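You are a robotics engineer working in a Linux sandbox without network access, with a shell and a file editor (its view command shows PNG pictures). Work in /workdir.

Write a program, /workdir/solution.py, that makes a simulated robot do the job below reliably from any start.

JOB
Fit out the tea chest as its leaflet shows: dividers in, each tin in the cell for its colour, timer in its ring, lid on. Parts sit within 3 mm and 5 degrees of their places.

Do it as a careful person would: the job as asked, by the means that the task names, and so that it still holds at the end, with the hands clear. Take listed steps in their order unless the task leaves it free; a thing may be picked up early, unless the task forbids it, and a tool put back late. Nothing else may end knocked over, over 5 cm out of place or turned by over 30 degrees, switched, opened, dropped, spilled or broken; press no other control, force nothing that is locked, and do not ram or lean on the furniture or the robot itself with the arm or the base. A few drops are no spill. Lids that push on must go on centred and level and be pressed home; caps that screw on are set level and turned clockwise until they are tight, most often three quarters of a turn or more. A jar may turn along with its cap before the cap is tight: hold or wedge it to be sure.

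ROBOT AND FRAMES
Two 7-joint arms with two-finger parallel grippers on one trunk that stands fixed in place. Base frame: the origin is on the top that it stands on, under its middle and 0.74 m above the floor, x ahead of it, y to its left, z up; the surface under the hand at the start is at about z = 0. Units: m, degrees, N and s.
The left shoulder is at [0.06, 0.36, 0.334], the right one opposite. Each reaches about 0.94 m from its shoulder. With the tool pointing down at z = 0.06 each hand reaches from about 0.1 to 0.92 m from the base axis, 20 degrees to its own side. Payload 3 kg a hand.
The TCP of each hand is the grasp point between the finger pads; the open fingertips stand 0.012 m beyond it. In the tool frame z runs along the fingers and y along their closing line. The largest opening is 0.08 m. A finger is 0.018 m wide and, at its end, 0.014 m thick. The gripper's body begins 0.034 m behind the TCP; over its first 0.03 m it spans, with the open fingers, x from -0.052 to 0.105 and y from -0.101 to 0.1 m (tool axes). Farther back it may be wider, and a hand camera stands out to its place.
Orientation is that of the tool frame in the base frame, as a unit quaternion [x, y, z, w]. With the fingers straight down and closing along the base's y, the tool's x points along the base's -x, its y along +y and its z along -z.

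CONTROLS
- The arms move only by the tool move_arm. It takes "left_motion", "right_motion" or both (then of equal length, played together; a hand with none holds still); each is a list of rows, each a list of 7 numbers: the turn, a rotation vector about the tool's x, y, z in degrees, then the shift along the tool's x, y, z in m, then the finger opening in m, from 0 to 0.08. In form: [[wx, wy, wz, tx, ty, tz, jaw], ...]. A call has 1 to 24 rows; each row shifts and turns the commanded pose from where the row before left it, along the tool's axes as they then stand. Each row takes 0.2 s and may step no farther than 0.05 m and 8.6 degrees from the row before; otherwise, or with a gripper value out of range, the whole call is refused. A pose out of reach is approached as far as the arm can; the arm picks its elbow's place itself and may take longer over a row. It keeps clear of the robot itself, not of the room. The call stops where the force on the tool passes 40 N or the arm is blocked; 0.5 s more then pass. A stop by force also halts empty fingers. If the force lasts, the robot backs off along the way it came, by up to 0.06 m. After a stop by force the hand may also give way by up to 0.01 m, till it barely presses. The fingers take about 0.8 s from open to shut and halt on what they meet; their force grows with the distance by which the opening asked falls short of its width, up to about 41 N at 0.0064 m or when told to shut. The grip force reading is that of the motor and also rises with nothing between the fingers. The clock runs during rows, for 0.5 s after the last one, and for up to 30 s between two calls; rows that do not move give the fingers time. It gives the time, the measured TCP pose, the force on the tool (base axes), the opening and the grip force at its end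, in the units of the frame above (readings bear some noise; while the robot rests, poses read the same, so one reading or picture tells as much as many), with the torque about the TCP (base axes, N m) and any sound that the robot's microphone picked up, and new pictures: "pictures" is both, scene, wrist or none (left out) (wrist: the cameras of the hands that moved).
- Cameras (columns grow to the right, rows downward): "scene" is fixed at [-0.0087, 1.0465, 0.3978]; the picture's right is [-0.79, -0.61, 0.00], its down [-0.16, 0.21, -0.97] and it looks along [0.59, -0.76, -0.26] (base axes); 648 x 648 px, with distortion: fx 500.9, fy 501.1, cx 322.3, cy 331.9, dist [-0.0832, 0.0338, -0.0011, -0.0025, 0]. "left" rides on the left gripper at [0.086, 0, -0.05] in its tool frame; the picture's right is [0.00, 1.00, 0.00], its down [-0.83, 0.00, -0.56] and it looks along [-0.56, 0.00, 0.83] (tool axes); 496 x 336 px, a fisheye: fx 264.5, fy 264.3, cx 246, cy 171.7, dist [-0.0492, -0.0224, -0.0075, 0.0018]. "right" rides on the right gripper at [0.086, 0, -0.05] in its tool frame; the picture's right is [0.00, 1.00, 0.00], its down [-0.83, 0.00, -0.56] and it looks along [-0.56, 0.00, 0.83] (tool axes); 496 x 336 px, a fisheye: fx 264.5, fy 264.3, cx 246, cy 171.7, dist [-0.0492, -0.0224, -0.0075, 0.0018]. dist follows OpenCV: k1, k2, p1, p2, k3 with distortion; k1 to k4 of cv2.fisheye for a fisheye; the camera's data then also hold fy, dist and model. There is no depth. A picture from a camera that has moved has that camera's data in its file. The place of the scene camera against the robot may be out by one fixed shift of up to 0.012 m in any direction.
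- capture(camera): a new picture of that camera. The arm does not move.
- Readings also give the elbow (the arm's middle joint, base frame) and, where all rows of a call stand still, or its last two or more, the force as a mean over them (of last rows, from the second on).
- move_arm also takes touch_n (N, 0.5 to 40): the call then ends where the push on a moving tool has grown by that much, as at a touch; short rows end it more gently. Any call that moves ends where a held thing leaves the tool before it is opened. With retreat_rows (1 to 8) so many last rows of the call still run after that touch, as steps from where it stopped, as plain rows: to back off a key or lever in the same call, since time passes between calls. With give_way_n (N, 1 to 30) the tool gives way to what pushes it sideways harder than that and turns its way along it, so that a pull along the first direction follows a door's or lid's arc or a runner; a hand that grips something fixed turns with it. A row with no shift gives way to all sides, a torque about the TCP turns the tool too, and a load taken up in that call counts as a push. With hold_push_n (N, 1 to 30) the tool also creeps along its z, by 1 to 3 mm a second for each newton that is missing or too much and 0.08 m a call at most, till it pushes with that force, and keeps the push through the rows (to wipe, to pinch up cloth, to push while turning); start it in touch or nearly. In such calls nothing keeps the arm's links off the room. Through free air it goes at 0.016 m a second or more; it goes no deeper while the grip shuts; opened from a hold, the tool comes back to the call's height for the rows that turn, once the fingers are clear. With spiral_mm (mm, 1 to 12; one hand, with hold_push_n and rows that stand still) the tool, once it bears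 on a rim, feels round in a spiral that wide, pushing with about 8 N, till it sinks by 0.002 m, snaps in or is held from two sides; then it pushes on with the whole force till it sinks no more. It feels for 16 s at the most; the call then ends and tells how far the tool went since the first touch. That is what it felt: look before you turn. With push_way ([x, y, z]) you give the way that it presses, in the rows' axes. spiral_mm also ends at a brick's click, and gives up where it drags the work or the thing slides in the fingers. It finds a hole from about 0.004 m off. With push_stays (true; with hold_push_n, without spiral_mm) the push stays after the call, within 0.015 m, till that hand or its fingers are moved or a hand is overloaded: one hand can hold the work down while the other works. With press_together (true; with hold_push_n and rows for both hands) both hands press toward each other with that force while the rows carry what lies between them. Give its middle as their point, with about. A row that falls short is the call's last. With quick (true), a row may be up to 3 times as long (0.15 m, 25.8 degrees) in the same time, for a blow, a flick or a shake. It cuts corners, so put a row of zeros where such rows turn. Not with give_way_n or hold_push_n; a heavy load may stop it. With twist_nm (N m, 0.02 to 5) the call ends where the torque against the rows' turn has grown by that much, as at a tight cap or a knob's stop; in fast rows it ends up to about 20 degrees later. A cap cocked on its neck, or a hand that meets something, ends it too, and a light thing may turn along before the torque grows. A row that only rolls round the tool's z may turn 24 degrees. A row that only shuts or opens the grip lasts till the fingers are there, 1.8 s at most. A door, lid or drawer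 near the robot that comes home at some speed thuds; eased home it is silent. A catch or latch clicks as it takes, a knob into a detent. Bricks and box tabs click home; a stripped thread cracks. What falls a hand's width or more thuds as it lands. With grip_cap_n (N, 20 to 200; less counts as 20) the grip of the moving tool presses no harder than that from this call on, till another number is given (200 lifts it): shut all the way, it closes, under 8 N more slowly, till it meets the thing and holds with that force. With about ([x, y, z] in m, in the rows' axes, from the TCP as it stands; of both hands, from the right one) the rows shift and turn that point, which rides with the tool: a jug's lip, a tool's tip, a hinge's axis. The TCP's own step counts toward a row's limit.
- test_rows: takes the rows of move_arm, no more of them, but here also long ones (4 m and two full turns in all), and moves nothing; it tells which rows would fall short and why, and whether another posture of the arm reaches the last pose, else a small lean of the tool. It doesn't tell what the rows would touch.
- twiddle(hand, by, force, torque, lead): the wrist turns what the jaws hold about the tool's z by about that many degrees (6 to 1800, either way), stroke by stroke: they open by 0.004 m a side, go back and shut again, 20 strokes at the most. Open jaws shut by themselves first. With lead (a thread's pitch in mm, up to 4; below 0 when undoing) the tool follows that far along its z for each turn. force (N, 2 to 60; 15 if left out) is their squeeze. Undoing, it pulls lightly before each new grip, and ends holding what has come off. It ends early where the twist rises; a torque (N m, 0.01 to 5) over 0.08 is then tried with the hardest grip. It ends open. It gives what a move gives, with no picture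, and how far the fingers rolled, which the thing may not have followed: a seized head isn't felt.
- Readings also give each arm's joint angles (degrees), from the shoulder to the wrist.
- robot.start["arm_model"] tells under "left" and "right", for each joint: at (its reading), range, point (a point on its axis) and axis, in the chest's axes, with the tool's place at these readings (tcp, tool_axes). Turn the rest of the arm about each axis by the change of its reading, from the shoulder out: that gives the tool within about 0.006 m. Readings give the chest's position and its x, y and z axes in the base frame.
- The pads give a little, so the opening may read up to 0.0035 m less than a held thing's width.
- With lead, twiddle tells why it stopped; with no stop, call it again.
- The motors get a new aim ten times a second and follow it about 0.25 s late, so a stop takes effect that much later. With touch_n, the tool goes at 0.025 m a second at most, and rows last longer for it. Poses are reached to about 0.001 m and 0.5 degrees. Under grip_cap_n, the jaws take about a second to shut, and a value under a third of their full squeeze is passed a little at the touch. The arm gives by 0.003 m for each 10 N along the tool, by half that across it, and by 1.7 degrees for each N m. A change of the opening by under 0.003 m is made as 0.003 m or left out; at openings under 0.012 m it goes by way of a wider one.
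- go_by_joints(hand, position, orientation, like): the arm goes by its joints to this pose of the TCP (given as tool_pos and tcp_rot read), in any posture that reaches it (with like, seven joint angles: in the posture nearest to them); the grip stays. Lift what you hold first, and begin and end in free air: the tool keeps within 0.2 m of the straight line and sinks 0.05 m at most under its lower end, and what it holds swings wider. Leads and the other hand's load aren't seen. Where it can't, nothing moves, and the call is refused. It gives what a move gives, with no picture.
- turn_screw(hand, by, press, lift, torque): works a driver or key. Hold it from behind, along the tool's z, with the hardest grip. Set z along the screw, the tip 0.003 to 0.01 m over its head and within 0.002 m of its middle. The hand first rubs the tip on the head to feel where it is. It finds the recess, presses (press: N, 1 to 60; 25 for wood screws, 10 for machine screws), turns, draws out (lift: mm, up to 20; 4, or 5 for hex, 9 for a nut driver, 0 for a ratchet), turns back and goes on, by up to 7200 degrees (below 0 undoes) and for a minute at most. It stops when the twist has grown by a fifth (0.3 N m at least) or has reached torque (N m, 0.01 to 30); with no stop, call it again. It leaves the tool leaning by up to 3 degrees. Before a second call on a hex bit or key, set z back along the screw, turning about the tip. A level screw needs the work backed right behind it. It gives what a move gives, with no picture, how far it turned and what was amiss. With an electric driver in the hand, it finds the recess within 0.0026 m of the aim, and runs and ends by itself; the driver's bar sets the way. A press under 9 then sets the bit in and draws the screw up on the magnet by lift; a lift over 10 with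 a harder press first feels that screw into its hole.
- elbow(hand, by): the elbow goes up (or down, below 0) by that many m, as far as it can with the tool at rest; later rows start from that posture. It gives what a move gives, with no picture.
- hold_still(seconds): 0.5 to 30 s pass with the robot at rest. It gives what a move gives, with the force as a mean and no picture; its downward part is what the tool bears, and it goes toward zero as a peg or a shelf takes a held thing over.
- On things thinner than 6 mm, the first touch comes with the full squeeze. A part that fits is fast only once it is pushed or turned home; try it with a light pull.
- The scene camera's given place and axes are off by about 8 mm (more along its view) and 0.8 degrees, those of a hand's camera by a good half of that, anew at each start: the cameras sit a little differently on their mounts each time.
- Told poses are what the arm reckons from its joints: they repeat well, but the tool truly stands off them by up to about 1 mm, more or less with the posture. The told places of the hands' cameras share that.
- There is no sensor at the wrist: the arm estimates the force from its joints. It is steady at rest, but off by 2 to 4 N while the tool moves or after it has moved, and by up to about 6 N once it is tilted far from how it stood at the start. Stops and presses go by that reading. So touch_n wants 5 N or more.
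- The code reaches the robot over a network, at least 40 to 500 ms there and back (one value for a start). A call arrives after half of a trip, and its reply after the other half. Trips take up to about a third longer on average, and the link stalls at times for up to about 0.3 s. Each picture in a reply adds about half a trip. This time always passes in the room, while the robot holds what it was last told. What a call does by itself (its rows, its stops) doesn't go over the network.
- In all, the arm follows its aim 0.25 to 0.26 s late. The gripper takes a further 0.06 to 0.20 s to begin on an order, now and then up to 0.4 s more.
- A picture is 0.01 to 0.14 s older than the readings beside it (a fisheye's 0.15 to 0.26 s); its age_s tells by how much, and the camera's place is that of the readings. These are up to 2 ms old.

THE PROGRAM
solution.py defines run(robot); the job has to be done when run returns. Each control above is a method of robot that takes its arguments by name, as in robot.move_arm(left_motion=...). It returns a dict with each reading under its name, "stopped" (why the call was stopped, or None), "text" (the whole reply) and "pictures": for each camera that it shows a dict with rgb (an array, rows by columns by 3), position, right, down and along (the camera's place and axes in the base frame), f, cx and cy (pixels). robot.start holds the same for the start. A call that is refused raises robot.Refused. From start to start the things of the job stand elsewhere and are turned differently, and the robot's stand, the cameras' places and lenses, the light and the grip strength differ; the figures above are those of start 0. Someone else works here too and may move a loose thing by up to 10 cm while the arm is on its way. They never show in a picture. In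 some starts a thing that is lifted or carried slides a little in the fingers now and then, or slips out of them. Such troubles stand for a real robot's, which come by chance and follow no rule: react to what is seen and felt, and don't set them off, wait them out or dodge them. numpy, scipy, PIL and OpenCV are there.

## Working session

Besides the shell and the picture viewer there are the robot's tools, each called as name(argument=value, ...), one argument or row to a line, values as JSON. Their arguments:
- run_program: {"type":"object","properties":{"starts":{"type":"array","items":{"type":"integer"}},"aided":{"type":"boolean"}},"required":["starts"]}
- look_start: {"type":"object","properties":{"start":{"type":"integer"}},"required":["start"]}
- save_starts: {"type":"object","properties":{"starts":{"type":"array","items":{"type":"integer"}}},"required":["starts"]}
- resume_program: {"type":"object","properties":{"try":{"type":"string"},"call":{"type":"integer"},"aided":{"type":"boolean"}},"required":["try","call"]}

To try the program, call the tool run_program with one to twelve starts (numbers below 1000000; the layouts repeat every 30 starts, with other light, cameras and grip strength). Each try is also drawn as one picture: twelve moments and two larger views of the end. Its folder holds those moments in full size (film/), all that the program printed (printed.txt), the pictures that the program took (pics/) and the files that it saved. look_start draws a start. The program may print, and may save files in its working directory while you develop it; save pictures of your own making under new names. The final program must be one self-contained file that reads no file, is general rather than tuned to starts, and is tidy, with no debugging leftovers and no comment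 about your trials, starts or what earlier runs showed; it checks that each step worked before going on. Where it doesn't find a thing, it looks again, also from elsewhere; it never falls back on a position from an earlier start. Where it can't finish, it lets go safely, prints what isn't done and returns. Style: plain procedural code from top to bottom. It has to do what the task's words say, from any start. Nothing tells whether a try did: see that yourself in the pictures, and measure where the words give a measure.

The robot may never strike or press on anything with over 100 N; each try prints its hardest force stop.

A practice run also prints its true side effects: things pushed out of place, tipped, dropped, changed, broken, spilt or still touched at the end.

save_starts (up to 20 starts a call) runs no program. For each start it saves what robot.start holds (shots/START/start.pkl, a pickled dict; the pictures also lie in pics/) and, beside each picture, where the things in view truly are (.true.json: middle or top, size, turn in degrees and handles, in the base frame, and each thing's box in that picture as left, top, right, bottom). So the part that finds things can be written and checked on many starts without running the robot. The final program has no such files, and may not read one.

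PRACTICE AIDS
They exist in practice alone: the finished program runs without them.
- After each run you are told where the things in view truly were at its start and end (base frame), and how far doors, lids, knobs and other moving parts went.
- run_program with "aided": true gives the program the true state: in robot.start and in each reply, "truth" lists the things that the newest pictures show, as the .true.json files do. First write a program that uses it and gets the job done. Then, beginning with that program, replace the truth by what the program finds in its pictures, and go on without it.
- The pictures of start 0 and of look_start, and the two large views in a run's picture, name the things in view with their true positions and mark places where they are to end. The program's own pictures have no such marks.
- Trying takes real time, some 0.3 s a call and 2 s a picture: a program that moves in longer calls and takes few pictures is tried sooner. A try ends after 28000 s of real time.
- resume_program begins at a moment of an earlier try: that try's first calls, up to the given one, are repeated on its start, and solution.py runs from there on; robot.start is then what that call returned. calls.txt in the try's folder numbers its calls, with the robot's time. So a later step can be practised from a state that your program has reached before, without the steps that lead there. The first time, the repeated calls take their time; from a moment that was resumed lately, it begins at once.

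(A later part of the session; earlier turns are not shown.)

```bash
cd /workdir && cat src/d_search.py src/e_arms.py
```

```text
# ---------------------------------------------------------- finding things

CELL = 0.003
TABLE = np.moveaxis(np.mgrid[0.03:0.76:CELL, -0.72:0.8:CELL], 0, -1)
# How far a thing may be from the pose that it is thought to have.
STANDING = spread((4, 4, 0.7), (0.3, 0.3, 4))
LOOSE = spread((4, 4, 3), (4, 4, 5))
ASKEW = spread(8, 12)
HELD = spread((1.5, 1, 1.5), (0.7, 2, 1.5))
SEATED = spread((0.7, 0.7, 0.5), 0.5)
# Over how many pixels an edge is sought, round by round.
NEAR, WIDE = (4, 3, 2), (9, 6, 3, 2)


def looks(name):
    """The materials that a thing's pixels are taken for; glare makes yellow and brass alike."""
    if name in ('timer', 'yellow tin'):
        return ['brass', 'yellow'] + ['sand'] * (name == 'timer')
    if name in TINS:
        return [name.split()[0]]
    return ['dark', 'light'] if name == 'chest' else ['light'] if 'divider' in name else ['dark']


def tallness(name):
    return max(part['corners'][:, 2].max() for part in BULK[name])


def attitudes(name):
    """The ways a thing can rest on a top, each with the turn after which it looks the same."""
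    if 'divider' in name:
        return [(np.eye(4), 180), (frame((0, 0.025, 0.002), roll=90), 360)]
    if name in TINS:
        return [(np.eye(4), 90), (frame((0, 0.036, 0.027), roll=90), 360)]
    if name == 'timer':
        return [(np.eye(4), 1), (frame((0, 0.035, 0.013), roll=90), 360)]
    return [(np.eye(4), 180 if name == 'lid' else 360)]


def at_height(places, level):
    return np.dstack([places, np.full(places.shape[:2], level)])


def evidence(job, view, name):
    """For each pixel the odds of the thing's colours, and how far no known thing accounts for the pixel."""
    height, width = view['rgb'].shape[:2]
    pixels = np.moveaxis(np.mgrid[0:height:2, 0:width:2][::-1], 0, -1) + 0.5
    bodies = scene(job, view, without=name)
    materials = np.array(['unsure' if solids is MODELS['leaflet'] else part['material']
                          for _, solids in bodies for part in solids] + [''])
    shown = materials[cast(bodies, rays(view, pixels).reshape(-1, 3))].reshape(pixels.shape[:2])
    free = cv2.erode(np.float32(in_picture(view, pixels) & ~np.isin(shown, ['unsure', *looks(name)])), np.ones((3, 3)))
    free, shown = (each.repeat(2, 0).repeat(2, 1)[:height, :width] for each in (free, shown))
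    free = free * (1 - sum(odds * (shown == material) for material, odds in view['odds'].items()))
    coloured = cv2.dilate(sum(view['odds'][material] for material in looks(name)), np.ones((2, 2)))
    return np.float32(np.dstack([free * coloured, free]))


def on_table(job, view, level):
    """The pixels that show the table's places, at this height over it."""
    return np.float32(pixels_of(job, view, at_height(TABLE, level)))


def hull(job, views, images, level):
    """How surely each place over the table, at this height, has a thing's colours in all views."""
    total = sum(cv2.remap(image, on_table(job, view, level), None, cv2.INTER_LINEAR)
                for view, image in zip(views, images))
    return np.float32((total[..., 0] / np.maximum(total[..., 1], 1.5)) ** 2)


def turned(shape, yaw):
    middle = len(shape) // 2
    return cv2.warpAffine(shape, cv2.getRotationMatrix2D((middle, middle), yaw, 1), shape.shape)


def candidates(job, views, images, name, attitude, symmetry):
    """The poses in this attitude at which the thing fills its hull best: (score, pose), the best first."""
    solids = [part for part in MODELS[name] if part['material'] in looks(name)]
    corners = apply(attitude, np.vstack([part['corners'] for part in solids]))
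    half = int(norm(corners[:, :2], axis=1).max() / CELL) + 6
    plane = np.moveaxis(np.mgrid[-half:half + 1, -half:half + 1], 0, -1) * CELL
    bottom, top, layers = corners[:, 2].min(), corners[:, 2].max(), []
    for level in np.linspace(bottom + 0.002, top - 0.002, 5 if top - bottom > 0.01 else 1):
        points = apply(inv(attitude), at_height(plane, level))
        inside = np.float32(np.any([np.all(points @ part['planes'][:, :3].T + part['planes'][:, 3] < 0.0005, -1)
                                    for part in solids], 0))
        shell = cv2.dilate(inside, np.ones((9, 9))) - cv2.dilate(inside, np.ones((3, 3)))
        if inside.any():
            layers.append((hull(job, views, images, level + 0.002), inside / inside.sum() - shell / shell.sum()))
    filled = np.argwhere(sum(layer[0] for layer in layers) > 0.1 * len(layers))
    if not len(filled):
        return []
    window = tuple(slice(max(0, low - half), high + half) for low, high in zip(filled.min(0), filled.max(0)))
    yaws = np.linspace(0, symmetry, int(symmetry * half / 110) + 1, endpoint=False)
    scores = np.array([sum(cv2.filter2D(layer[window], -1, turned(shape, yaw)) for layer, shape in layers)
                       for yaw in yaws]) / len(layers)
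    places, found = at_height(TABLE[window], 0.002), []
    while len(found) < 6 and scores.max() > max(0.05, 0.4 * found[0][0] if found else 0):
        k, i, j = np.unravel_index(np.argmax(scores), scores.shape)
        pose = frame(places[i, j], yaws[k])
        found.append((scores[k, i, j], pose @ attitude))
        near = np.all(np.abs(apply(inv(pose), places)[..., :2]) < 0.008 + 0.7 * np.abs(corners[:, :2]).max(0), -1)
        for alike in np.flatnonzero(np.abs((yaws - yaws[k] + symmetry / 2) % symmetry - symmetry / 2) < 20):
            scores[alike][near] = 0
    return found


def best_fit(job, views, name, poses, freedom, reaches, to_beat=0.0, fewest=25):
    """Fit a thing from each of these poses and keep the fit that is borne out best.

    A fit must show at least the fewest edge points, and the share of them that is borne out must beat the given one.
    Gives that share, or 0 where nothing was changed.
    """
    before = {each: job['things'][each]['pose'] for each in freedom}
    best = (-np.inf, 0.0, before)
    for pose in poses:
        for each in freedom:
            job['things'][each]['pose'] = pose if each == name else before[each]
        count, share = fit(job, views, freedom, reaches)[name]
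        if count >= fewest and share > to_beat and count * (share - 0.5) > best[0]:
            best = (count * (share - 0.5), share, {each: job['things'][each]['pose'] for each in freedom})
    for each, pose in best[2].items():
        job['things'][each]['pose'] = pose
    return best[1]


def slide(job, views, name, freedom, share):
    """A divider's long edges fit as well when it is shifted along them, so its ends are sought farther off too."""
    if 'divider' not in name or not share:
        return share
    others = [job['things'][name]['pose'] @ frame((x, 0, 0)) for x in (-0.01, -0.005, 0.005, 0.01)]
    return best_fit(job, views, name, others, freedom, NEAR, share + 0.04) or share


def follow(job, views, name, freedom):
    """Fit a thing anew where it is thought to be, or else close by. Gives the share of its edges that are borne out."""
    pose = job['things'][name]['pose']
    share = best_fit(job, views, name, [pose], freedom, NEAR)
    if share < 0.75 and job['things'][name]['on'] in HANDS:
        others = [frame((0, 0, slid), pitch=swing) @ pose
                  for swing in (0, 6, -6, 13, -13, 22, -22) for slid in (0, 0.006)]
        share = best_fit(job, views, name, others, freedom, WIDE, max(0.73, share + 0.12)) or share
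    elif share < 0.75:
        others = [shifted(pose, x, y) for x, y in ((0, 0), (0.007, 0), (-0.007, 0), (0, 0.007), (0, -0.007))]
        # A pose must not win by hiding the edges that do not fit.
        fewest = max(25, 0.85 * sum(len(outline(job, view, name)['points']) for view in views))
        share = best_fit(job, views, name, others, freedom, WIDE, share + 0.12, fewest) or share
    return slide(job, views, name, freedom, share) if len(views) > 1 else share


def askew_poses(job, views, images, name):
    """Likely poses of a part that leans or lies on something."""
    poses = []
    for tilt, spin in ((0, 0), (25, 0), (25, 90), (50, 0), (50, 45), (70, 0), (90, 0), (90, 45), (110, 0), (130, 0)):
        attitude, found = frame(roll=tilt) @ frame(yaw=spin), []
        for level in np.arange(0, 0.08, 0.015) - lowest(attitude, [(np.eye(4), BULK[name])]):
            found += candidates(job, views, images, name, shifted(attitude, z=level), 360)[:2]
        poses += [pose for _, pose in sorted(found, key=lambda each: -each[0])[:4]]
    return poses


def guesses(job, views, name):
    """Batches of poses that a thing may have, each with its spread.

    It rests on the table or, once it has been handled, in its seat or askew; last the best guess so far is turned.
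    """
    images = [evidence(job, view, name) for view in views]
    for attitude, symmetry in attitudes(name):
        poses = [pose for _, pose in candidates(job, views, images, name, attitude, symmetry)]
        yield poses, LOOSE if name in TINS else spread((8, 8, 2), (0.5, 0.5, 5))
    if handled(job, name) and len(views) > 1:
        yield [shifted(seats(job, name)[0], z=up) for up in (0.003, 0.012, 0.025, 0.045)], LOOSE
        yield askew_poses(job, views, images, name), ASKEW
        middle = frame((0, 0, tallness(name) / 2))
        turns = [twist([0, 0, 0, *np.radians(angle) * axis])
                 for angle in (20, -20, 40, -40, 90, -90, 180) for axis in np.eye(3)]
        for _ in range(2):
            yield [where(job, name) @ middle @ turn @ inv(middle) for turn in turns], ASKEW


def agreement(job, view, name):
    """How much of a thing's outline has colours that only it accounts for, and how much of them lies just outside."""
    stray = evidence(job, view, name)[::2, ::2, 0]
    pixels = np.moveaxis(np.mgrid[0:stray.shape[0], 0:stray.shape[1]][::-1], 0, -1) * 2.0
    bodies = [(inv(camera_pose(job, view)) @ where(job, name, view), MODELS[name])] + scene(job, view, without=name)
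    met = cast(bodies, rays(view, pixels).reshape(-1, 3)).reshape(stray.shape)
    own = np.isin(met, [k for k, part in enumerate(MODELS[name]) if part['material'] in looks(name)])
    around = (cv2.dilate(np.float32(own), np.ones((11, 11))) > 0) & ~np.isin(met, range(len(MODELS[name])))
    return stray[own].sum() / max(own.sum(), 20), stray[around].sum() / max(own.sum(), 20)


def sand_at_foot(job, views, pose):
    """How plainly the best of these views shows sand just over the foot of a timer in this pose."""
    points = apply(pose, np.array(box((-0.003, 0.003), (-0.003, 0.003), (0.012, 0.017))))
    return max(sample(view['odds']['sand'], pixels_of(job, view, points)).mean() for view in views)


def search(job, views, name):
    """Find a thing anywhere in these views. Tells whether it is there; a doubtful sighting is kept as a lead."""
    if not views:
        return False
    others = [(np.eye(4), STAND)] + [(where(job, other), BULK[other]) for other in known(job) if other != name]
    best, needed, pose = 0.0, 1.0, np.eye(4)
    note(job, name, pose)
    for poses, loose in guesses(job, views, name):
        poses = [each for each in poses
                 if gap(each, BULK[name], others) > -0.012 and (name != 'lid' or each[2, 2] > 0.3)]
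        share = best_fit(job, views, name, poses, {name: loose}, WIDE, best + 0.04)
        share = slide(job, views, name, {name: loose}, share)
        if share:
            fill, spill = np.mean([agreement(job, view, name) for view in views], 0)
            if fill >= (0.1 if name == 'timer' else 0.4):
                doubtful = fill < 0.4 or 'divider' in name and spill > 0.2
                best, needed, pose = share, 0.72 if doubtful else 0.58, where(job, name)
        if best:
            note(job, name, pose)
        if best >= 0.8:
            break
    if best >= needed:
        if name == 'timer':
            # Its edges are alike either way round; the sand tells which end is its foot.
            either = (pose, pose @ frame((0, 0, tallness(name)), roll=180))
            note(job, name, max(either, key=lambda each: sand_at_foot(job, views, each) + 0.05 * each[2, 2]))
        return True
    if best > 0.3:
        lose(job, name)
    else:
        del job['things'][name]
    return False


def sits(job, views, name):
    """Whether the views show a part where the job's notes have it, in its seat."""
    if name in TINS or name == 'timer':
        fill, spill = np.mean([agreement(job, view, name) for view in views], 0)
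        return fill >= (0.4 if name in TINS else 0.3) and spill <= 0.25
    seat = job['things'][name]['pose']
    share = best_fit(job, views, name, [seat], {name: LOOSE if name == 'lid' else SEATED}, NEAR)
    distance, angle = apart(seat, job['things'][name]['pose'])
    job['things'][name]['pose'] = seat
    return share >= 0.5 and distance < 0.0025 and angle < 2.2
# -------------------------------------------------------------------- arms

FINGERS_DOWN = np.diag([-1.0, 1.0, -1.0, 1.0])
CAMERA_IN_TOOL = frame((0.086, 0, -0.05), 0, -34.2)


def hand_frame(position, yaw, pitch=0.0):
    """Fingers down; with a pitch the wrist leans toward the yaw and the camera, on the other side, rises."""
    return frame(position, yaw, pitch) @ FINGERS_DOWN


def viewpoint(target, distance, yaw, pitch):
    """The tool's pose that has the target in the middle of its picture."""
    return hand_frame(target, yaw, pitch) @ CAMERA_IN_TOOL @ frame((0, 0, -distance)) @ inv(CAMERA_IN_TOOL)


def above(pose, height):
    """The tool's pose drawn back upward, the way that keeps clear of what is between the fingers."""
    way = (0, 0, 1) - pose[2, 1] * pose[:3, 1]
    return shifted(pose, *height * way / norm(way))


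def shoulder(job, hand):
    return np.array(job['robot'].start['arm_model'][hand]['point'][0][:2])


def cramp(job, hand, pose):
    """By how much the wrist would be too near the shoulder for the elbow to stay up."""
    offset = apply(inv(pose), np.array([*shoulder(job, hand), job['robot'].start['chest position'][2]])) + (0, 0, 0.212)
    return max(0, 0.24 - np.hypot(offset[2], norm(offset[:2]) - 0.088))


def wrist_middle(job, hand, pose):
    """The yaw at which the last joint is in the middle of its range."""
    x, y = apply(pose, np.array([0, 0, -0.2]))[:2] - shoulder(job, hand)
    return np.degrees(np.arctan2(y, x)) - 45 * SIDE[hand]


def hand_angles(job, hand, pose):
    """Yaw, pitch and roll, with the yaw counted the way that the wrist can turn."""
    yaw, pitch, roll = Rotation.from_matrix((pose @ FINGERS_DOWN)[:3, :3]).as_euler('ZYX', degrees=True)
    middle = wrist_middle(job, hand, pose)
    return np.array([(yaw - middle + 180) % 360 - 180 + middle, pitch, roll])


def wrist_turn(job, hand, pose):
    return hand_angles(job, hand, pose)[0] - wrist_middle(job, hand, pose)


def divide(job, hand, path, step, turn):
    """The path's poses with others between, at most a step and a turn apart."""
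    poses = [path[0]]
    for start, end in zip(path, path[1:]):
        first, last = hand_angles(job, hand, start), hand_angles(job, hand, end)
        yaw, pitch, roll = np.abs(last - first)
        count = int(max(norm(end[:3, 3] - start[:3, 3]) / step, np.hypot(yaw + roll, pitch) / turn)) + 1
        for share in np.arange(1, count + 1) / count:
            position = start[:3, 3] + share * (end[:3, 3] - start[:3, 3])
            poses.append(frame(position, *(first + share * (last - first))) @ FINGERS_DOWN)
    return poses


def rows_through(poses, jaw):
    steps = [untwist(inv(start) @ end) for start, end in zip(poses, poses[1:])]
    return [[*np.degrees(six[3:]).tolist(), *six[:3].tolist(), float(jaw)] for six in steps]


def reachable(job, hand, path):
    """Whether the arm can follow the path from where it stands, by the robot's own test of at most 24 rows."""
    for coarseness in 1.25 ** np.arange(20):
        poses = divide(job, hand, [tool_pose(job, hand), *path], 0.04 * coarseness, min(50, 12 * coarseness))
        if len(poses) <= 25:
            answer = job['robot'].test_rows(**{hand + '_motion': rows_through(poses, job['jaw'][hand])})
            return 'fall short' not in answer['text']
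    return False


def order(job, control, **arguments):
    """Run one of the robot's controls and keep its readings; a part that has left the fingers is lost."""
    job['reading'] = control(**arguments)
    for name, thing in job['things'].items():
        if thing['on'] in HANDS and job['reading'][thing['on'] + '_gripper_width'] < 0.0015:
            job['jaw'][thing['on']] = 0.08
            lose(job, name)
            raise Setback(f'the {name} slipped out of the fingers')


def move(job, hand, path, step=0.04, **options):
    """Take the tool through the poses and let it come to rest. Tells whether it got there."""
    poses = divide(job, hand, [tool_pose(job, hand), *path, path[-1], path[-1]], step, 7.5)
    rows = rows_through(poses, job['jaw'][hand])
    for first in range(0, len(rows), 24):
        order(job, job['robot'].move_arm, **{hand + '_motion': rows[first:first + 24]}, **options)
        distance, angle = apart(poses[min(first + 24, len(rows))], tool_pose(job, hand))
        if job['reading']['stopped'] or distance > 0.008 or angle > 4:
            return False
    return True


def rise(job, hand, height):
    return move(job, hand, [shifted(tool_pose(job, hand), z=height)], 0.008)


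def settle(job, hand, target, points):
    """Bring the tool so near the target that these points, given in its frame, are hardly off sideways.

    The joints stick on small steps, so each correction is made on a short way up and down.
    """
    for _ in range(8):
        here = tool_pose(job, hand)
        if norm((apply(here, points) - apply(target, points))[:, :2], axis=1).max() < 0.0004:
            break
        aim = here @ twist(0.6 * untwist(inv(here) @ target))
        move(job, hand, [shifted(aim, z=0.003), aim], touch_n=8)


def set_jaw(job, hand, opening):
    """Drive the fingers and give the opening at which they came to rest."""
    job['jaw'][hand] = min(float(opening), 0.08)
    order(job, job['robot'].move_arm, **{hand + '_motion': [[0, 0, 0, 0, 0, 0, job['jaw'][hand]]] * 3})
    return job['reading'][hand + '_gripper_width']


def gap(pose, solids, bodies, most=0.03):
    """The least distance between these solids and the bodies, each (pose, solids); below 0 where they overlap."""
    middles, radii = np.array([part['middle'] for part in solids]), np.array([part['radius'] for part in solids])
    for other_pose, others in bodies:
        into_other = inv(other_pose) @ pose
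        offsets = apply(into_other, middles)[:, None] - [other['middle'] for other in others]
        near = norm(offsets, axis=2) - radii[:, None] - [other['radius'] for other in others] < most
        for i, j in zip(*np.nonzero(near)):
            for across, first, second in ((into_other, solids[i], others[j]), (inv(into_other), others[j], solids[i])):
                heights = apply(across, first['wire']) @ second['planes'][:, :3].T + second['planes'][:, 3]
                most = min(most, heights.max(1).min())
    return most


def obstacles(job, hand, without=()):
    bodies = [(where(job, name), BULK[name]) for name in known(job)
              if job['things'][name]['on'] != hand and name not in without]
    return bodies + job['bumps'] + [(tool_pose(job, OTHER[hand]), hand_model(0.08))]
```

```bash
cd /workdir && cat src/f_plan.py src/g_look.py
```

```text
# ---------------------------------------------------------------- planning

def load_of(job, hand):
    """What the hand holds, as a list of (pose in the tool's frame, solids)."""
    return [(thing['pose'], BULK[name]) for name, thing in job['things'].items() if thing['on'] == hand]


def lowest(pose, moving):
    return min(apply(pose @ own, part['corners'])[:, 2].min() for own, solids in moving for part in solids)


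def room(job, hand, poses, moving, without=(), most=0.01):
    """The least gap to the table and the things that bodies, given in the tool's frame, keep along its poses."""
    bodies, most = obstacles(job, hand, without), min(most, *(lowest(pose, moving) for pose in poses))
    for pose, (own, solids) in itertools.product(poses, moving):
        if most > 0:
            most = gap(pose @ own, solids, bodies, most)
    return most


def route(job, hand, start, end, load, extra=0.0):
    """Up over the things, across at a distance from the arm's own base, and down."""
    tops = [apply(where(job, name), part['corners'])[:, 2].max() for name in known(job)
            if job['things'][name]['on'] not in HANDS and name != 'leaflet' for part in BULK[name]]
    level, moving = max([0.083] + tops) + 0.017 + extra, [(np.eye(4), hand_model(0.0))] + load
    raised = [shifted(pose, z=max(0, level - lowest(pose, moving))) for pose in (start, end)]
    crossing = []
    if apart(start, end)[0] > 0.12 or apart(start, end)[1] > 20:
        for pose in divide(job, hand, raised, 0.25, 120):
            radial = pose[:2, 3] - shoulder(job, hand)
            crossing.append(shifted(pose, *radial * max(0, 0.32 / norm(radial) - 1)))
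    return [raised[0], *crossing, raised[1], end]


def clear_routes(job, hand, start, end, load, without=()):
    """Routes whose crossing part touches nothing, the lowest first."""
    moving = [(np.eye(4), hand_model(0.08))] + load
    for extra in (0.0, 0.06, 0.16):
        path = route(job, hand, start, end, load, extra)
        if room(job, hand, divide(job, hand, path[:-1], 0.03, 15), moving, without) > 0.008:
            yield path


def within_wrist(job, hand, pose):
    return pose[2, 2] < -0.15 and abs(wrist_turn(job, hand, pose)) < 150


def way_to(job, hand, end, beyond=()):
    """A clear route to a pose in free air, within reach and with the poses beyond it; or None."""
    load = load_of(job, hand)
    moving = [(np.eye(4), hand_model(max(job['jaw'][hand], 0.03)))] + load
    if within_wrist(job, hand, end) and room(job, hand, [shifted(end, z=up) for up in (0, 0.03, 0.06)], moving) > 0.005:
        for path in clear_routes(job, hand, tool_pose(job, hand), end, load):
            if reachable(job, hand, [*path, *beyond]):
                return [*path, *beyond]
    return None


def travel(job, hand, end, step=0.04):
    """Go to a pose in free air. Tells whether it got there."""
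    path = way_to(job, hand, end)
    return bool(path) and move(job, hand, [path[0], *path[:-1], path[-2], end], step)


def park(job, hand, away=False):
    """Take a hand to its own side, in a posture from which the arm reaches well.

    A laden hand stays over the table, straight ahead of its shoulder. Turned away, the shoulder leaves more room
    to the other arm.
    """
    def station(aside):
        return frame([*shoulder(job, hand), 0], aside * SIDE[hand]) @ hand_frame((0.48, 0, 0.34), -60 * SIDE[hand])

    first, last = (0, 0) if load_of(job, hand) else (60, 145 if away else 60)
    if not load_of(job, hand):
        job['jaw'][hand] = 0.08
    parked = min(apart(tool_pose(job, hand), station(aside))[0] for aside in (first, 145)) <= 0.02
    if not parked and not travel(job, hand, station(first)):
        rise(job, hand, max(0.0, 0.4 - tool_pose(job, hand)[2, 3]))
        if not travel(job, hand, station(first)):
            last = first
    posture, pose = [-last, -12, 0, 131, 0, 61, -60], station(last)
    if np.abs(np.subtract(job['reading'][hand + '_joint angles'], posture)).max() > 20:
        with contextlib.suppress(job['robot'].Refused):
            order(job, job['robot'].go_by_joints, hand=hand, position=pose[:3, 3].tolist(), like=posture,
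                  orientation=Rotation.from_matrix(pose[:3, :3]).as_quat().tolist())


def divider_grips(name):
    """By the top edge; for a divider that has fallen also by an end, or flat by both long edges."""
    places = (40, 50, 60, 70, 78, 86) if 'long' in name else (27, 36, 45, 54)
    found = []
    for up, along, pitch in itertools.product((48, 56), places, (5, 15, 25, 32, 39, 46, 54, 62)):
        cost = (along - places[0]) / 20 + abs(pitch - 25) / 10 + (up - 48)
        found.append((cost, hand_frame((along * MM, 0, up * MM), 0, pitch)))
    for up, pitch in ((0.044, 45), (0.04, 75), (0.025, 90), (0.01, 105), (0.006, 135), (0.002, 165)):
        found += [(10, hand_frame((places[-1] * MM, 0, up), 0, pitch) @ frame(yaw=turn)) for turn in (0, 180)]
    for along, pitch, turn, face in itertools.product(range(0, places[-1], 15), (0, 15, 30, 45), (0, 180), (90, -90)):
        grip = frame((0, 0, 0.025), roll=face) @ hand_frame((along * MM, 0, 0.0145), turn, pitch)
        found.append((6 + abs(along - 15) / 20 + pitch / 5, grip))
    return [(cost, frame(yaw=yaw) @ grip) for cost, grip in found for yaw in (0, 180)]


def capped_grips(name):
    """A tin or the timer by its cap; one that has fallen also by its body or end to end, deeply or shallowly."""
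    yaws, found = range(-180, 180, 15), []
    if name in TINS:
        cap, bodies, sides, side_reserves, end_reserves = 0.072, (0.026, 0.014, 0.04), yaws[::6], (18, 29), (8, 23)
    else:
        cap, bodies, sides, side_reserves, end_reserves = 0.067, (0.004, 0.066), yaws, (5, 9), (8, 16)
    for (rank, pitch), yaw in itertools.product(enumerate((10, 0, 25, 35, 45)), yaws):
        found.append((rank - abs(yaw % 90 - 45) / 90, hand_frame((0, 0, cap), yaw, pitch)))
    for pitch, yaw in itertools.product((66, 76, -50), yaws):
        found.append((6, hand_frame((0, 0, cap - 0.003), yaw, pitch) @ frame((0, 0, -0.005))))
    for (shallow, reserve), (rank, up) in itertools.product(enumerate(side_reserves), enumerate(bodies)):
        pitches = range(60, 121, 15) if shallow else range(45, 181, 15)
        for pitch, yaw, turn in itertools.product(pitches, sides, (0, 180)):
            grip = hand_frame((0, 0, up), yaw, pitch) @ frame((0, 0, -reserve * MM), turn)
            found.append((6 + rank + 6 * shallow + abs(pitch - 90) / 20, grip))
    for (shallow, reserve), yaw, turn in itertools.product(enumerate(end_reserves), yaws, (90, -90)):
        grip = hand_frame((0, 0, tallness(name) / 2), yaw, 90) @ frame((0, 0, -reserve * MM), turn)
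        found.append((10 + 6 * shallow, grip))
    return found


def grips(name):
    """Ways to hold a part, each (cost, tool's pose in the part's frame)."""
    if name == 'lid':
        return [(abs(abs(yaw) - 90) / 30 + rank, hand_frame((0, 0, 0.056), yaw, pitch))
                for rank, pitch in enumerate((10, 0, 25)) for yaw in range(-180, 180, 30)]
    return divider_grips(name) if 'divider' in name else capped_grips(name)


def girth(name, grip):
    """A part's width between the fingers."""
    if abs(grip[2, 1]) > 0.7:
        return tallness(name)
    if name in TINS:
        return 0.034 if grip[2, 3] > 0.055 else 0.054
    return {'lid': 0.028, 'timer': 0.026}.get(name, 0.004)


def seats(job, name):
    """The poses in which a part sits right in the chest."""
    yaws = (range(0, 360, 15) if name == 'timer' else (0, 90, 180, 270) if name in TINS
            else (90, 270) if 'short' in name else (0, 180))
    return [where(job, 'chest') @ frame(np.array(STEPS[name]) * MM, yaw) for yaw in yaws]


def meetings(job, hand, name, grip):
    """Ways to pass a part on, the handiest first: each (the part's pose, the other hand's grip).

    Each hand leans to its own side.
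    """
    giver, found = [(grip, hand_model(girth(name, grip) + 0.018))], []
    for cost, other in grips(name):
        if cost < 5 and all(gap(other @ frame((0, 0, -back)), hand_model(girth(name, other) + play), giver) > 0.005
                            for back, play in ((0, 0), (0, 0.018), (0.04, 0.018))):
            across, up = SIDE[hand] * (other - grip)[:3, 2], -(other + grip)[:3, 2]
            level = np.eye(4)
            level[:3, :3] = [way / norm(way) for way in (np.cross(across, up), across, up)]
            for turn in (0, 25, -25, 50, -50):
                place = frame((0.33, 0, 0.19), turn) @ level @ frame(-(other + grip)[:3, 3] / 2)
                strain = max(abs(wrist_turn(job, hand, place @ grip)), abs(wrist_turn(job, OTHER[hand], place @ other)))
                total = cost + abs(turn) / 25 + max(0, strain - 90) / 15 + 5 * max(0, 1.4 - norm(up))
                found.append((total, place, other))
    return [meeting[1:] for meeting in sorted(found, key=lambda meeting: meeting[0])[:12]]


def resting(name, grip):
    """How a part in this grip can be put on a top: upright if the hand has room for that, or else lying."""
    for attitude, _ in attitudes(name):
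        spins = [attitude @ frame(yaw=spin) for spin in range(0, 360, 15 if name == 'timer' else 90)]
        attitude = min(spins, key=lambda pose: round((pose @ grip)[2, 2], 3))
        hand_shape = [(np.eye(4), hand_model(girth(name, grip) + 0.008))]
        if (attitude @ grip)[2, 2] < -0.15 and lowest(attitude @ grip, hand_shape) > 0.0015:
            break
    return attitude


def spots(job, hand, name, grip):
    """Poses for a part in this grip that lie wholly on the bare table, clear of the things and handy for this arm."""
    def on_bare(pose):
        cells = (apply(pose, BULK[name][0]['wire']) - (*TABLE[0, 0], 0))[:, 1::-1] / CELL
        return sample(clearance, cells).min() > 0.005

    clearance = CELL * cv2.distanceTransform(np.uint8(np.pad(job['bare'][1:-1, 1:-1], 1) > 0.7), cv2.DIST_L2, 3)
    handiness = np.minimum(clearance, 0.13) - 0.2 * np.abs(norm(TABLE - shoulder(job, hand), axis=2) - 0.4)
    handiness[clearance < 0.055] = -1
    attitude, bodies, found = resting(name, grip), obstacles(job, hand, [name]), []
    while len(found) < 40 and handiness.max() > -1:
        place = TABLE[np.unravel_index(np.argmax(handiness), handiness.shape)]
        handiness[norm(TABLE - place, axis=2) < 0.04] = -1
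        poses = [frame([*place, 0], yaw) @ attitude for yaw in range(0, 360, 30)]
        found += [pose for pose in poses if on_bare(pose) and gap(pose, BULK[name], bodies) > 0.02]
    return found


def plan_setting(job, hand, name, grip, start, places, way_there=()):
    """The handiest of these places for a part in this grip, and how far above it the fingers must let go; or None."""
    def awkwardness(place):
        end = place @ grip
        turn = hand_angles(job, hand, end)[0] - hand_angles(job, hand, start)[0]
        return abs(wrist_turn(job, hand, end)) + 0.5 * abs(turn) + 5000 * cramp(job, hand, shifted(end, z=0.09))

    def has_room(place, drop):
        steps_down = [shifted(place @ grip, z=drop + up) for up in (0, 0.015, 0.03)]
        return room(job, hand, steps_down, hand_shape, [name]) > 0.0015

    hand_shape, load = [(np.eye(4), hand_model(girth(name, grip) + 0.008))], [(inv(grip), BULK[name])]
    places = sorted((place for place in places if within_wrist(job, hand, place @ grip)), key=awkwardness)
    drops = (0.0,) if name in ('timer', 'lid') else (0.0, 0.006, 0.012, 0.02)
    free = ((place, drop) for drop, place in itertools.product(drops, places) if has_room(place, drop))
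    reserve = -0.015 * SIDE[hand] * bool(way_there)
    for place, drop in itertools.islice(free, max(2 if way_there else 4, len(places) // 4)):
        routes = clear_routes(job, hand, start, shifted(place @ grip, y=reserve, z=drop), load, [name])
        if any(reachable(job, hand, [*way_there, *path]) for path in routes):
            return place, drop
    return None


def grasps(job, name, hands):
    """The grasps that touch nothing else, the handiest first: hand, grip's number, opening, where to take the part."""
    pose, ways, options, given = where(job, name), grips(name), [], set()
    goals = [(0, 'seat'), (20, 'other hand')] + [(30, 'table')] * ('divider' not in name)
    for hand, (number, (cost, grip)) in itertools.product(hands, enumerate(ways)):
        if within_wrist(job, hand, pose @ grip):
            cost += abs(wrist_turn(job, hand, pose @ grip) - 45 * SIDE[hand]) / 120
            cost += 100 * cramp(job, hand, shifted(pose @ grip, z=0.1)) + 20 * abs((pose @ grip)[2, 1])
            cost += 8 * (SIDE[hand] * pose[1, 3] < 0) + 1.5 * job['tried'].count((name, hand, number))
            options += [(cost + tighter + detour, hand, number, min(girth(name, grip) + play, 0.08), goal)
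                        for tighter, play in ((0, 0.018), (2, 0.009)) for detour, goal in goals]
    for _, hand, number, opening, goal in sorted(options):
        steps_down = [above(pose @ ways[number][1], up) for up in (0, 0.015, 0.03)]
        if ((hand, number, goal) not in given
                and room(job, hand, steps_down, [(np.eye(4), hand_model(opening))]) >= 0.003):
            given.add((hand, number, goal))
            yield hand, number, opening, goal


def pushes(job, hand, name):
    """Ways to push a part into the open with shut fingers, the best first: the tool's first and last pose."""
    pose, fingers = where(job, name), [(np.eye(4), hand_model(0.0))]
    points = apply(pose, np.vstack([part['wire'] for part in BULK[name]]))
    others = [(where(job, other), BULK[other]) for other in known(job) if other != name]
    ways = {bearing: frame(yaw=bearing)[:3, 0] for bearing in range(0, 360, 15)}
    gaps = {bearing: [gap(shifted(pose, *way * far), BULK[name], others, 0.06) for far in (0, 0.015, 0.035, 0.06)]
            for bearing, way in ways.items()}
    manners = list(itertools.product((0, 0.009, -0.009), (0, 20, -20, 40), (0.02, 0.01), (0, 90, 180, 270)))
    for bearing in sorted(ways, key=lambda bearing: -gaps[bearing][-1]):
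        if min(gaps[bearing]) > min(gaps[bearing][0], 0.002) - 0.002:
            for aside, pitch, under, yaw in manners:
                level = max(0.004, points[:, 2].max() - under)
                behind = ((points[points[:, 2] > level] - points.mean(0)) @ ways[bearing]).min(initial=0) - 0.025
                place = apply(frame(points.mean(0), bearing), np.array([behind, aside, 0]))
                start = hand_frame((*place[:2], level + 0.013), bearing + yaw, pitch)
                along = [shifted(start, *ways[bearing] * far) for far in (0.02, 0.045, 0.07)]
                if (within_wrist(job, hand, start)
                        and room(job, hand, [shifted(start, z=up) for up in (0, 0.02, 0.04)], fingers) > 0.003
                        and room(job, hand, along, fingers, [name]) > 0.003):
                    yield start, along[-1]


def plan_grasp(job, name):
    """The handiest grasp from which the part can be set in, or else passed on or put on the table.

    Gives (hand, grip's number, opening) or None.
    """
    pose, ways = where(job, name), grips(name)
    for hand in HANDS:
        park(job, hand, away=SIDE[hand] * pose[1, 3] < 0)
    first = next(grasps(job, name, HANDS), HANDS)[0]
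    for hand in (first, OTHER[first]):
        park(job, OTHER[hand], away=True)
        park(job, hand)
        ways_there = {}
        for _, number, opening, goal in grasps(job, name, [hand]):
            grip = ways[number][1]
            if number not in ways_there:
                job['jaw'][hand] = opening
                ways_there[number] = way_to(job, hand, above(pose @ grip, 0.06), [pose @ grip])
            if ways_there[number]:
                places = (seats(job, name) if goal == 'seat' else spots(job, hand, name, grip) if goal == 'table'
                          else [place for place, _ in meetings(job, hand, name, grip)])
                if plan_setting(job, hand, name, grip, pose @ grip, places, ways_there[number]):
                    return hand, number, opening
    return None
# ----------------------------------------------------------------- looking

# Larger things come first, so that they account for their pixels before the smaller ones are sought.
SEARCH_ORDER = ['chest', 'leaflet', *TINS, 'lid',
                'long divider', 'first short divider', 'second short divider', 'timer']


def pictures_round(job, hand, target, distance, swing):
    """Pictures of a place from those of three sides that the hand can get to."""
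    x, y = target[:2] - shoulder(job, hand)
    facing, views = np.clip(np.degrees(np.arctan2(y, x)), -30, 30), []
    for yaw, pitches in ((facing - swing, (10, 22)), (facing, (56, 44)), (facing + swing, (10, 22))):
        poses = [viewpoint(target, distance + back, yaw, pitch) for back in (0.0, 0.06) for pitch in pitches]
        if any(travel(job, hand, pose) for pose in poses):
            view = photograph(job, hand)
            pixels = on_table(job, view, 0.0)
            job['bare'] = np.maximum(job['bare'], sample(view['odds']['ground'], pixels) * in_picture(view, pixels))
            views.append(view)
    return views


def look_over(job, hand, target, distance, swing=50):
    """Pictures round a place; an arm that is turned away or gets nowhere sets out anew from its parking posture."""
    park(job, OTHER[hand], away=True)
    views = pictures_round(job, hand, target, distance, swing) if tool_pose(job, hand)[0, 3] >= 0 else []
    if not views:
        park(job, hand)
        views = pictures_round(job, hand, target, distance, swing)
    return views


def review(job, views, place):
    """Find anew the parts about a place that no longer stand as noted; a hidden one keeps its note till its turn."""
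    near = [name for name in SEARCH_ORDER[2:] if name in job['things'] and job['things'][name]['on'] is None
            and norm(where(job, name)[:2, 3] - place[:2]) < 0.15]
    noted = {name: dict(job['things'][name]) for name in near}
    strays = [name for name in near if follow(job, views, name, {name: STANDING}) < 0.5]
    for name in strays:
        lose(job, name)
    for name in strays:
        if not search(job, views, name):
            job['things'][name] = noted[name]


def look_for(job, name):
    """Seek a thing where it was last seen, then all over the table; a doubtful sighting gets a closer look."""
    places = [np.array([x, y, 0]) for x in (0.33, 0.52, 0.2) for y in (0.0, 0.35, -0.35)]
    lead = job['leads'].get(name)
    if lead is not None:
        places = [lead] + sorted(places, key=lambda place: norm(place - lead))
    for place in places:
        for distance in (0.32, 0.22):
            job['leads'].pop(name, None)
            hand = min(HANDS, key=lambda each: (bool(load_of(job, each)), norm(place[:2] - shoulder(job, each))))
            views = look_over(job, hand, place, distance)
            if name == job['to do'][0]:
                review(job, views, place)
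            if search(job, views, name):
                return
            if name not in job['leads']:
                break
            place = job['leads'][name]
    raise Setback(f'the {name} is not to be found')


def calibrate(job, hand):
    """Learn from the chest how a hand's camera sits on its mount."""
    views = look_over(job, hand, np.array([0.33, 0.04, 0]), 0.36)
    for name in ('chest', 'leaflet'):
        if name not in job['things'] and not search(job, views, name):
            look_for(job, name)
    views += look_over(job, hand, apply(where(job, 'chest'), np.array([0.02, 0, 0.03])), 0.22, 60)
    for view in views:
        view['sway'] = np.eye(4)
    job['slack'][hand] = spread(0.15, 0.015)
    note(job, 'chest', frame(where(job, 'chest')[:3, 3] * (1, 1, 0), heading(where(job, 'chest'))))
    level = spread((10, 10, 0.3), (0.05, 0.05, 5))
    _, share = fit(job, views, {'chest': level}, (12, 8, 5, 3, 2), calibrate=True)['chest']
    if share < 0.68:
        job['mount'][hand], job['slack'][hand] = np.eye(4), spread(2, 0.3)
        lose(job, 'chest')
        raise Setback('the pictures of the chest do not agree')
    best_fit(job, views, 'leaflet', [where(job, 'leaflet')], {'leaflet': STANDING}, WIDE)


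def take_stock(job):
    """Set up each camera with a look at its own side, if that is still to do, and find whatever is missing."""
    for hand in HANDS:
        if hand not in job['ready']:
            calibrate(job, hand)
            job['ready'].append(hand)
            views = look_over(job, hand, np.array([0.33, 0.36 * SIDE[hand], 0]), 0.36)
            for name in SEARCH_ORDER:
                if name not in job['things'] and (name in TINS) == (hand == 'left') and not search(job, views, name):
                    break
    for name in SEARCH_ORDER * 2:
        if name not in job['things']:
            look_for(job, name)


def watch(job, hand, name, own_view):
    """A picture of a held part from the other hand, which then withdraws.

    The two arms reckon their places a little differently, so the picture is laid onto the holding hand's own.
    """
    watcher, views = OTHER[hand], []
    park(job, watcher)
    for distance, yaw in itertools.product((0.26, 0.29, 0.33), (100, 115, 85)):
        pose = viewpoint(where(job, name)[:3, 3] * (1, 1, 0) + (0, 0, 0.1), distance, yaw * SIDE[hand], -34)
        clear = room(job, watcher, [pose], [(np.eye(4), hand_model(0.08))], most=0.03) >= 0.025
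        if clear and travel(job, watcher, pose):
            views = [photograph(job, watcher)]
            if name == 'lid':
                # The one edge of the chest that shows under the lid is easily taken for the lid's own.
                own_view['ignores'] = 'chest'
            fit(job, [own_view, *views], {'chest': spread(0.1, 0.02)}, WIDE)
            views[0].update(told=camera_pose(job, views[0]) @ inv(job['mount'][watcher]), sway=np.eye(4))
            break
    park(job, watcher, away=True)
    return views


def track_chest(job, views):
    if follow(job, views, 'chest', {'chest': STANDING}) < 0.52:
        lose(job, 'chest')
        raise Setback('the chest is not where it was')
```

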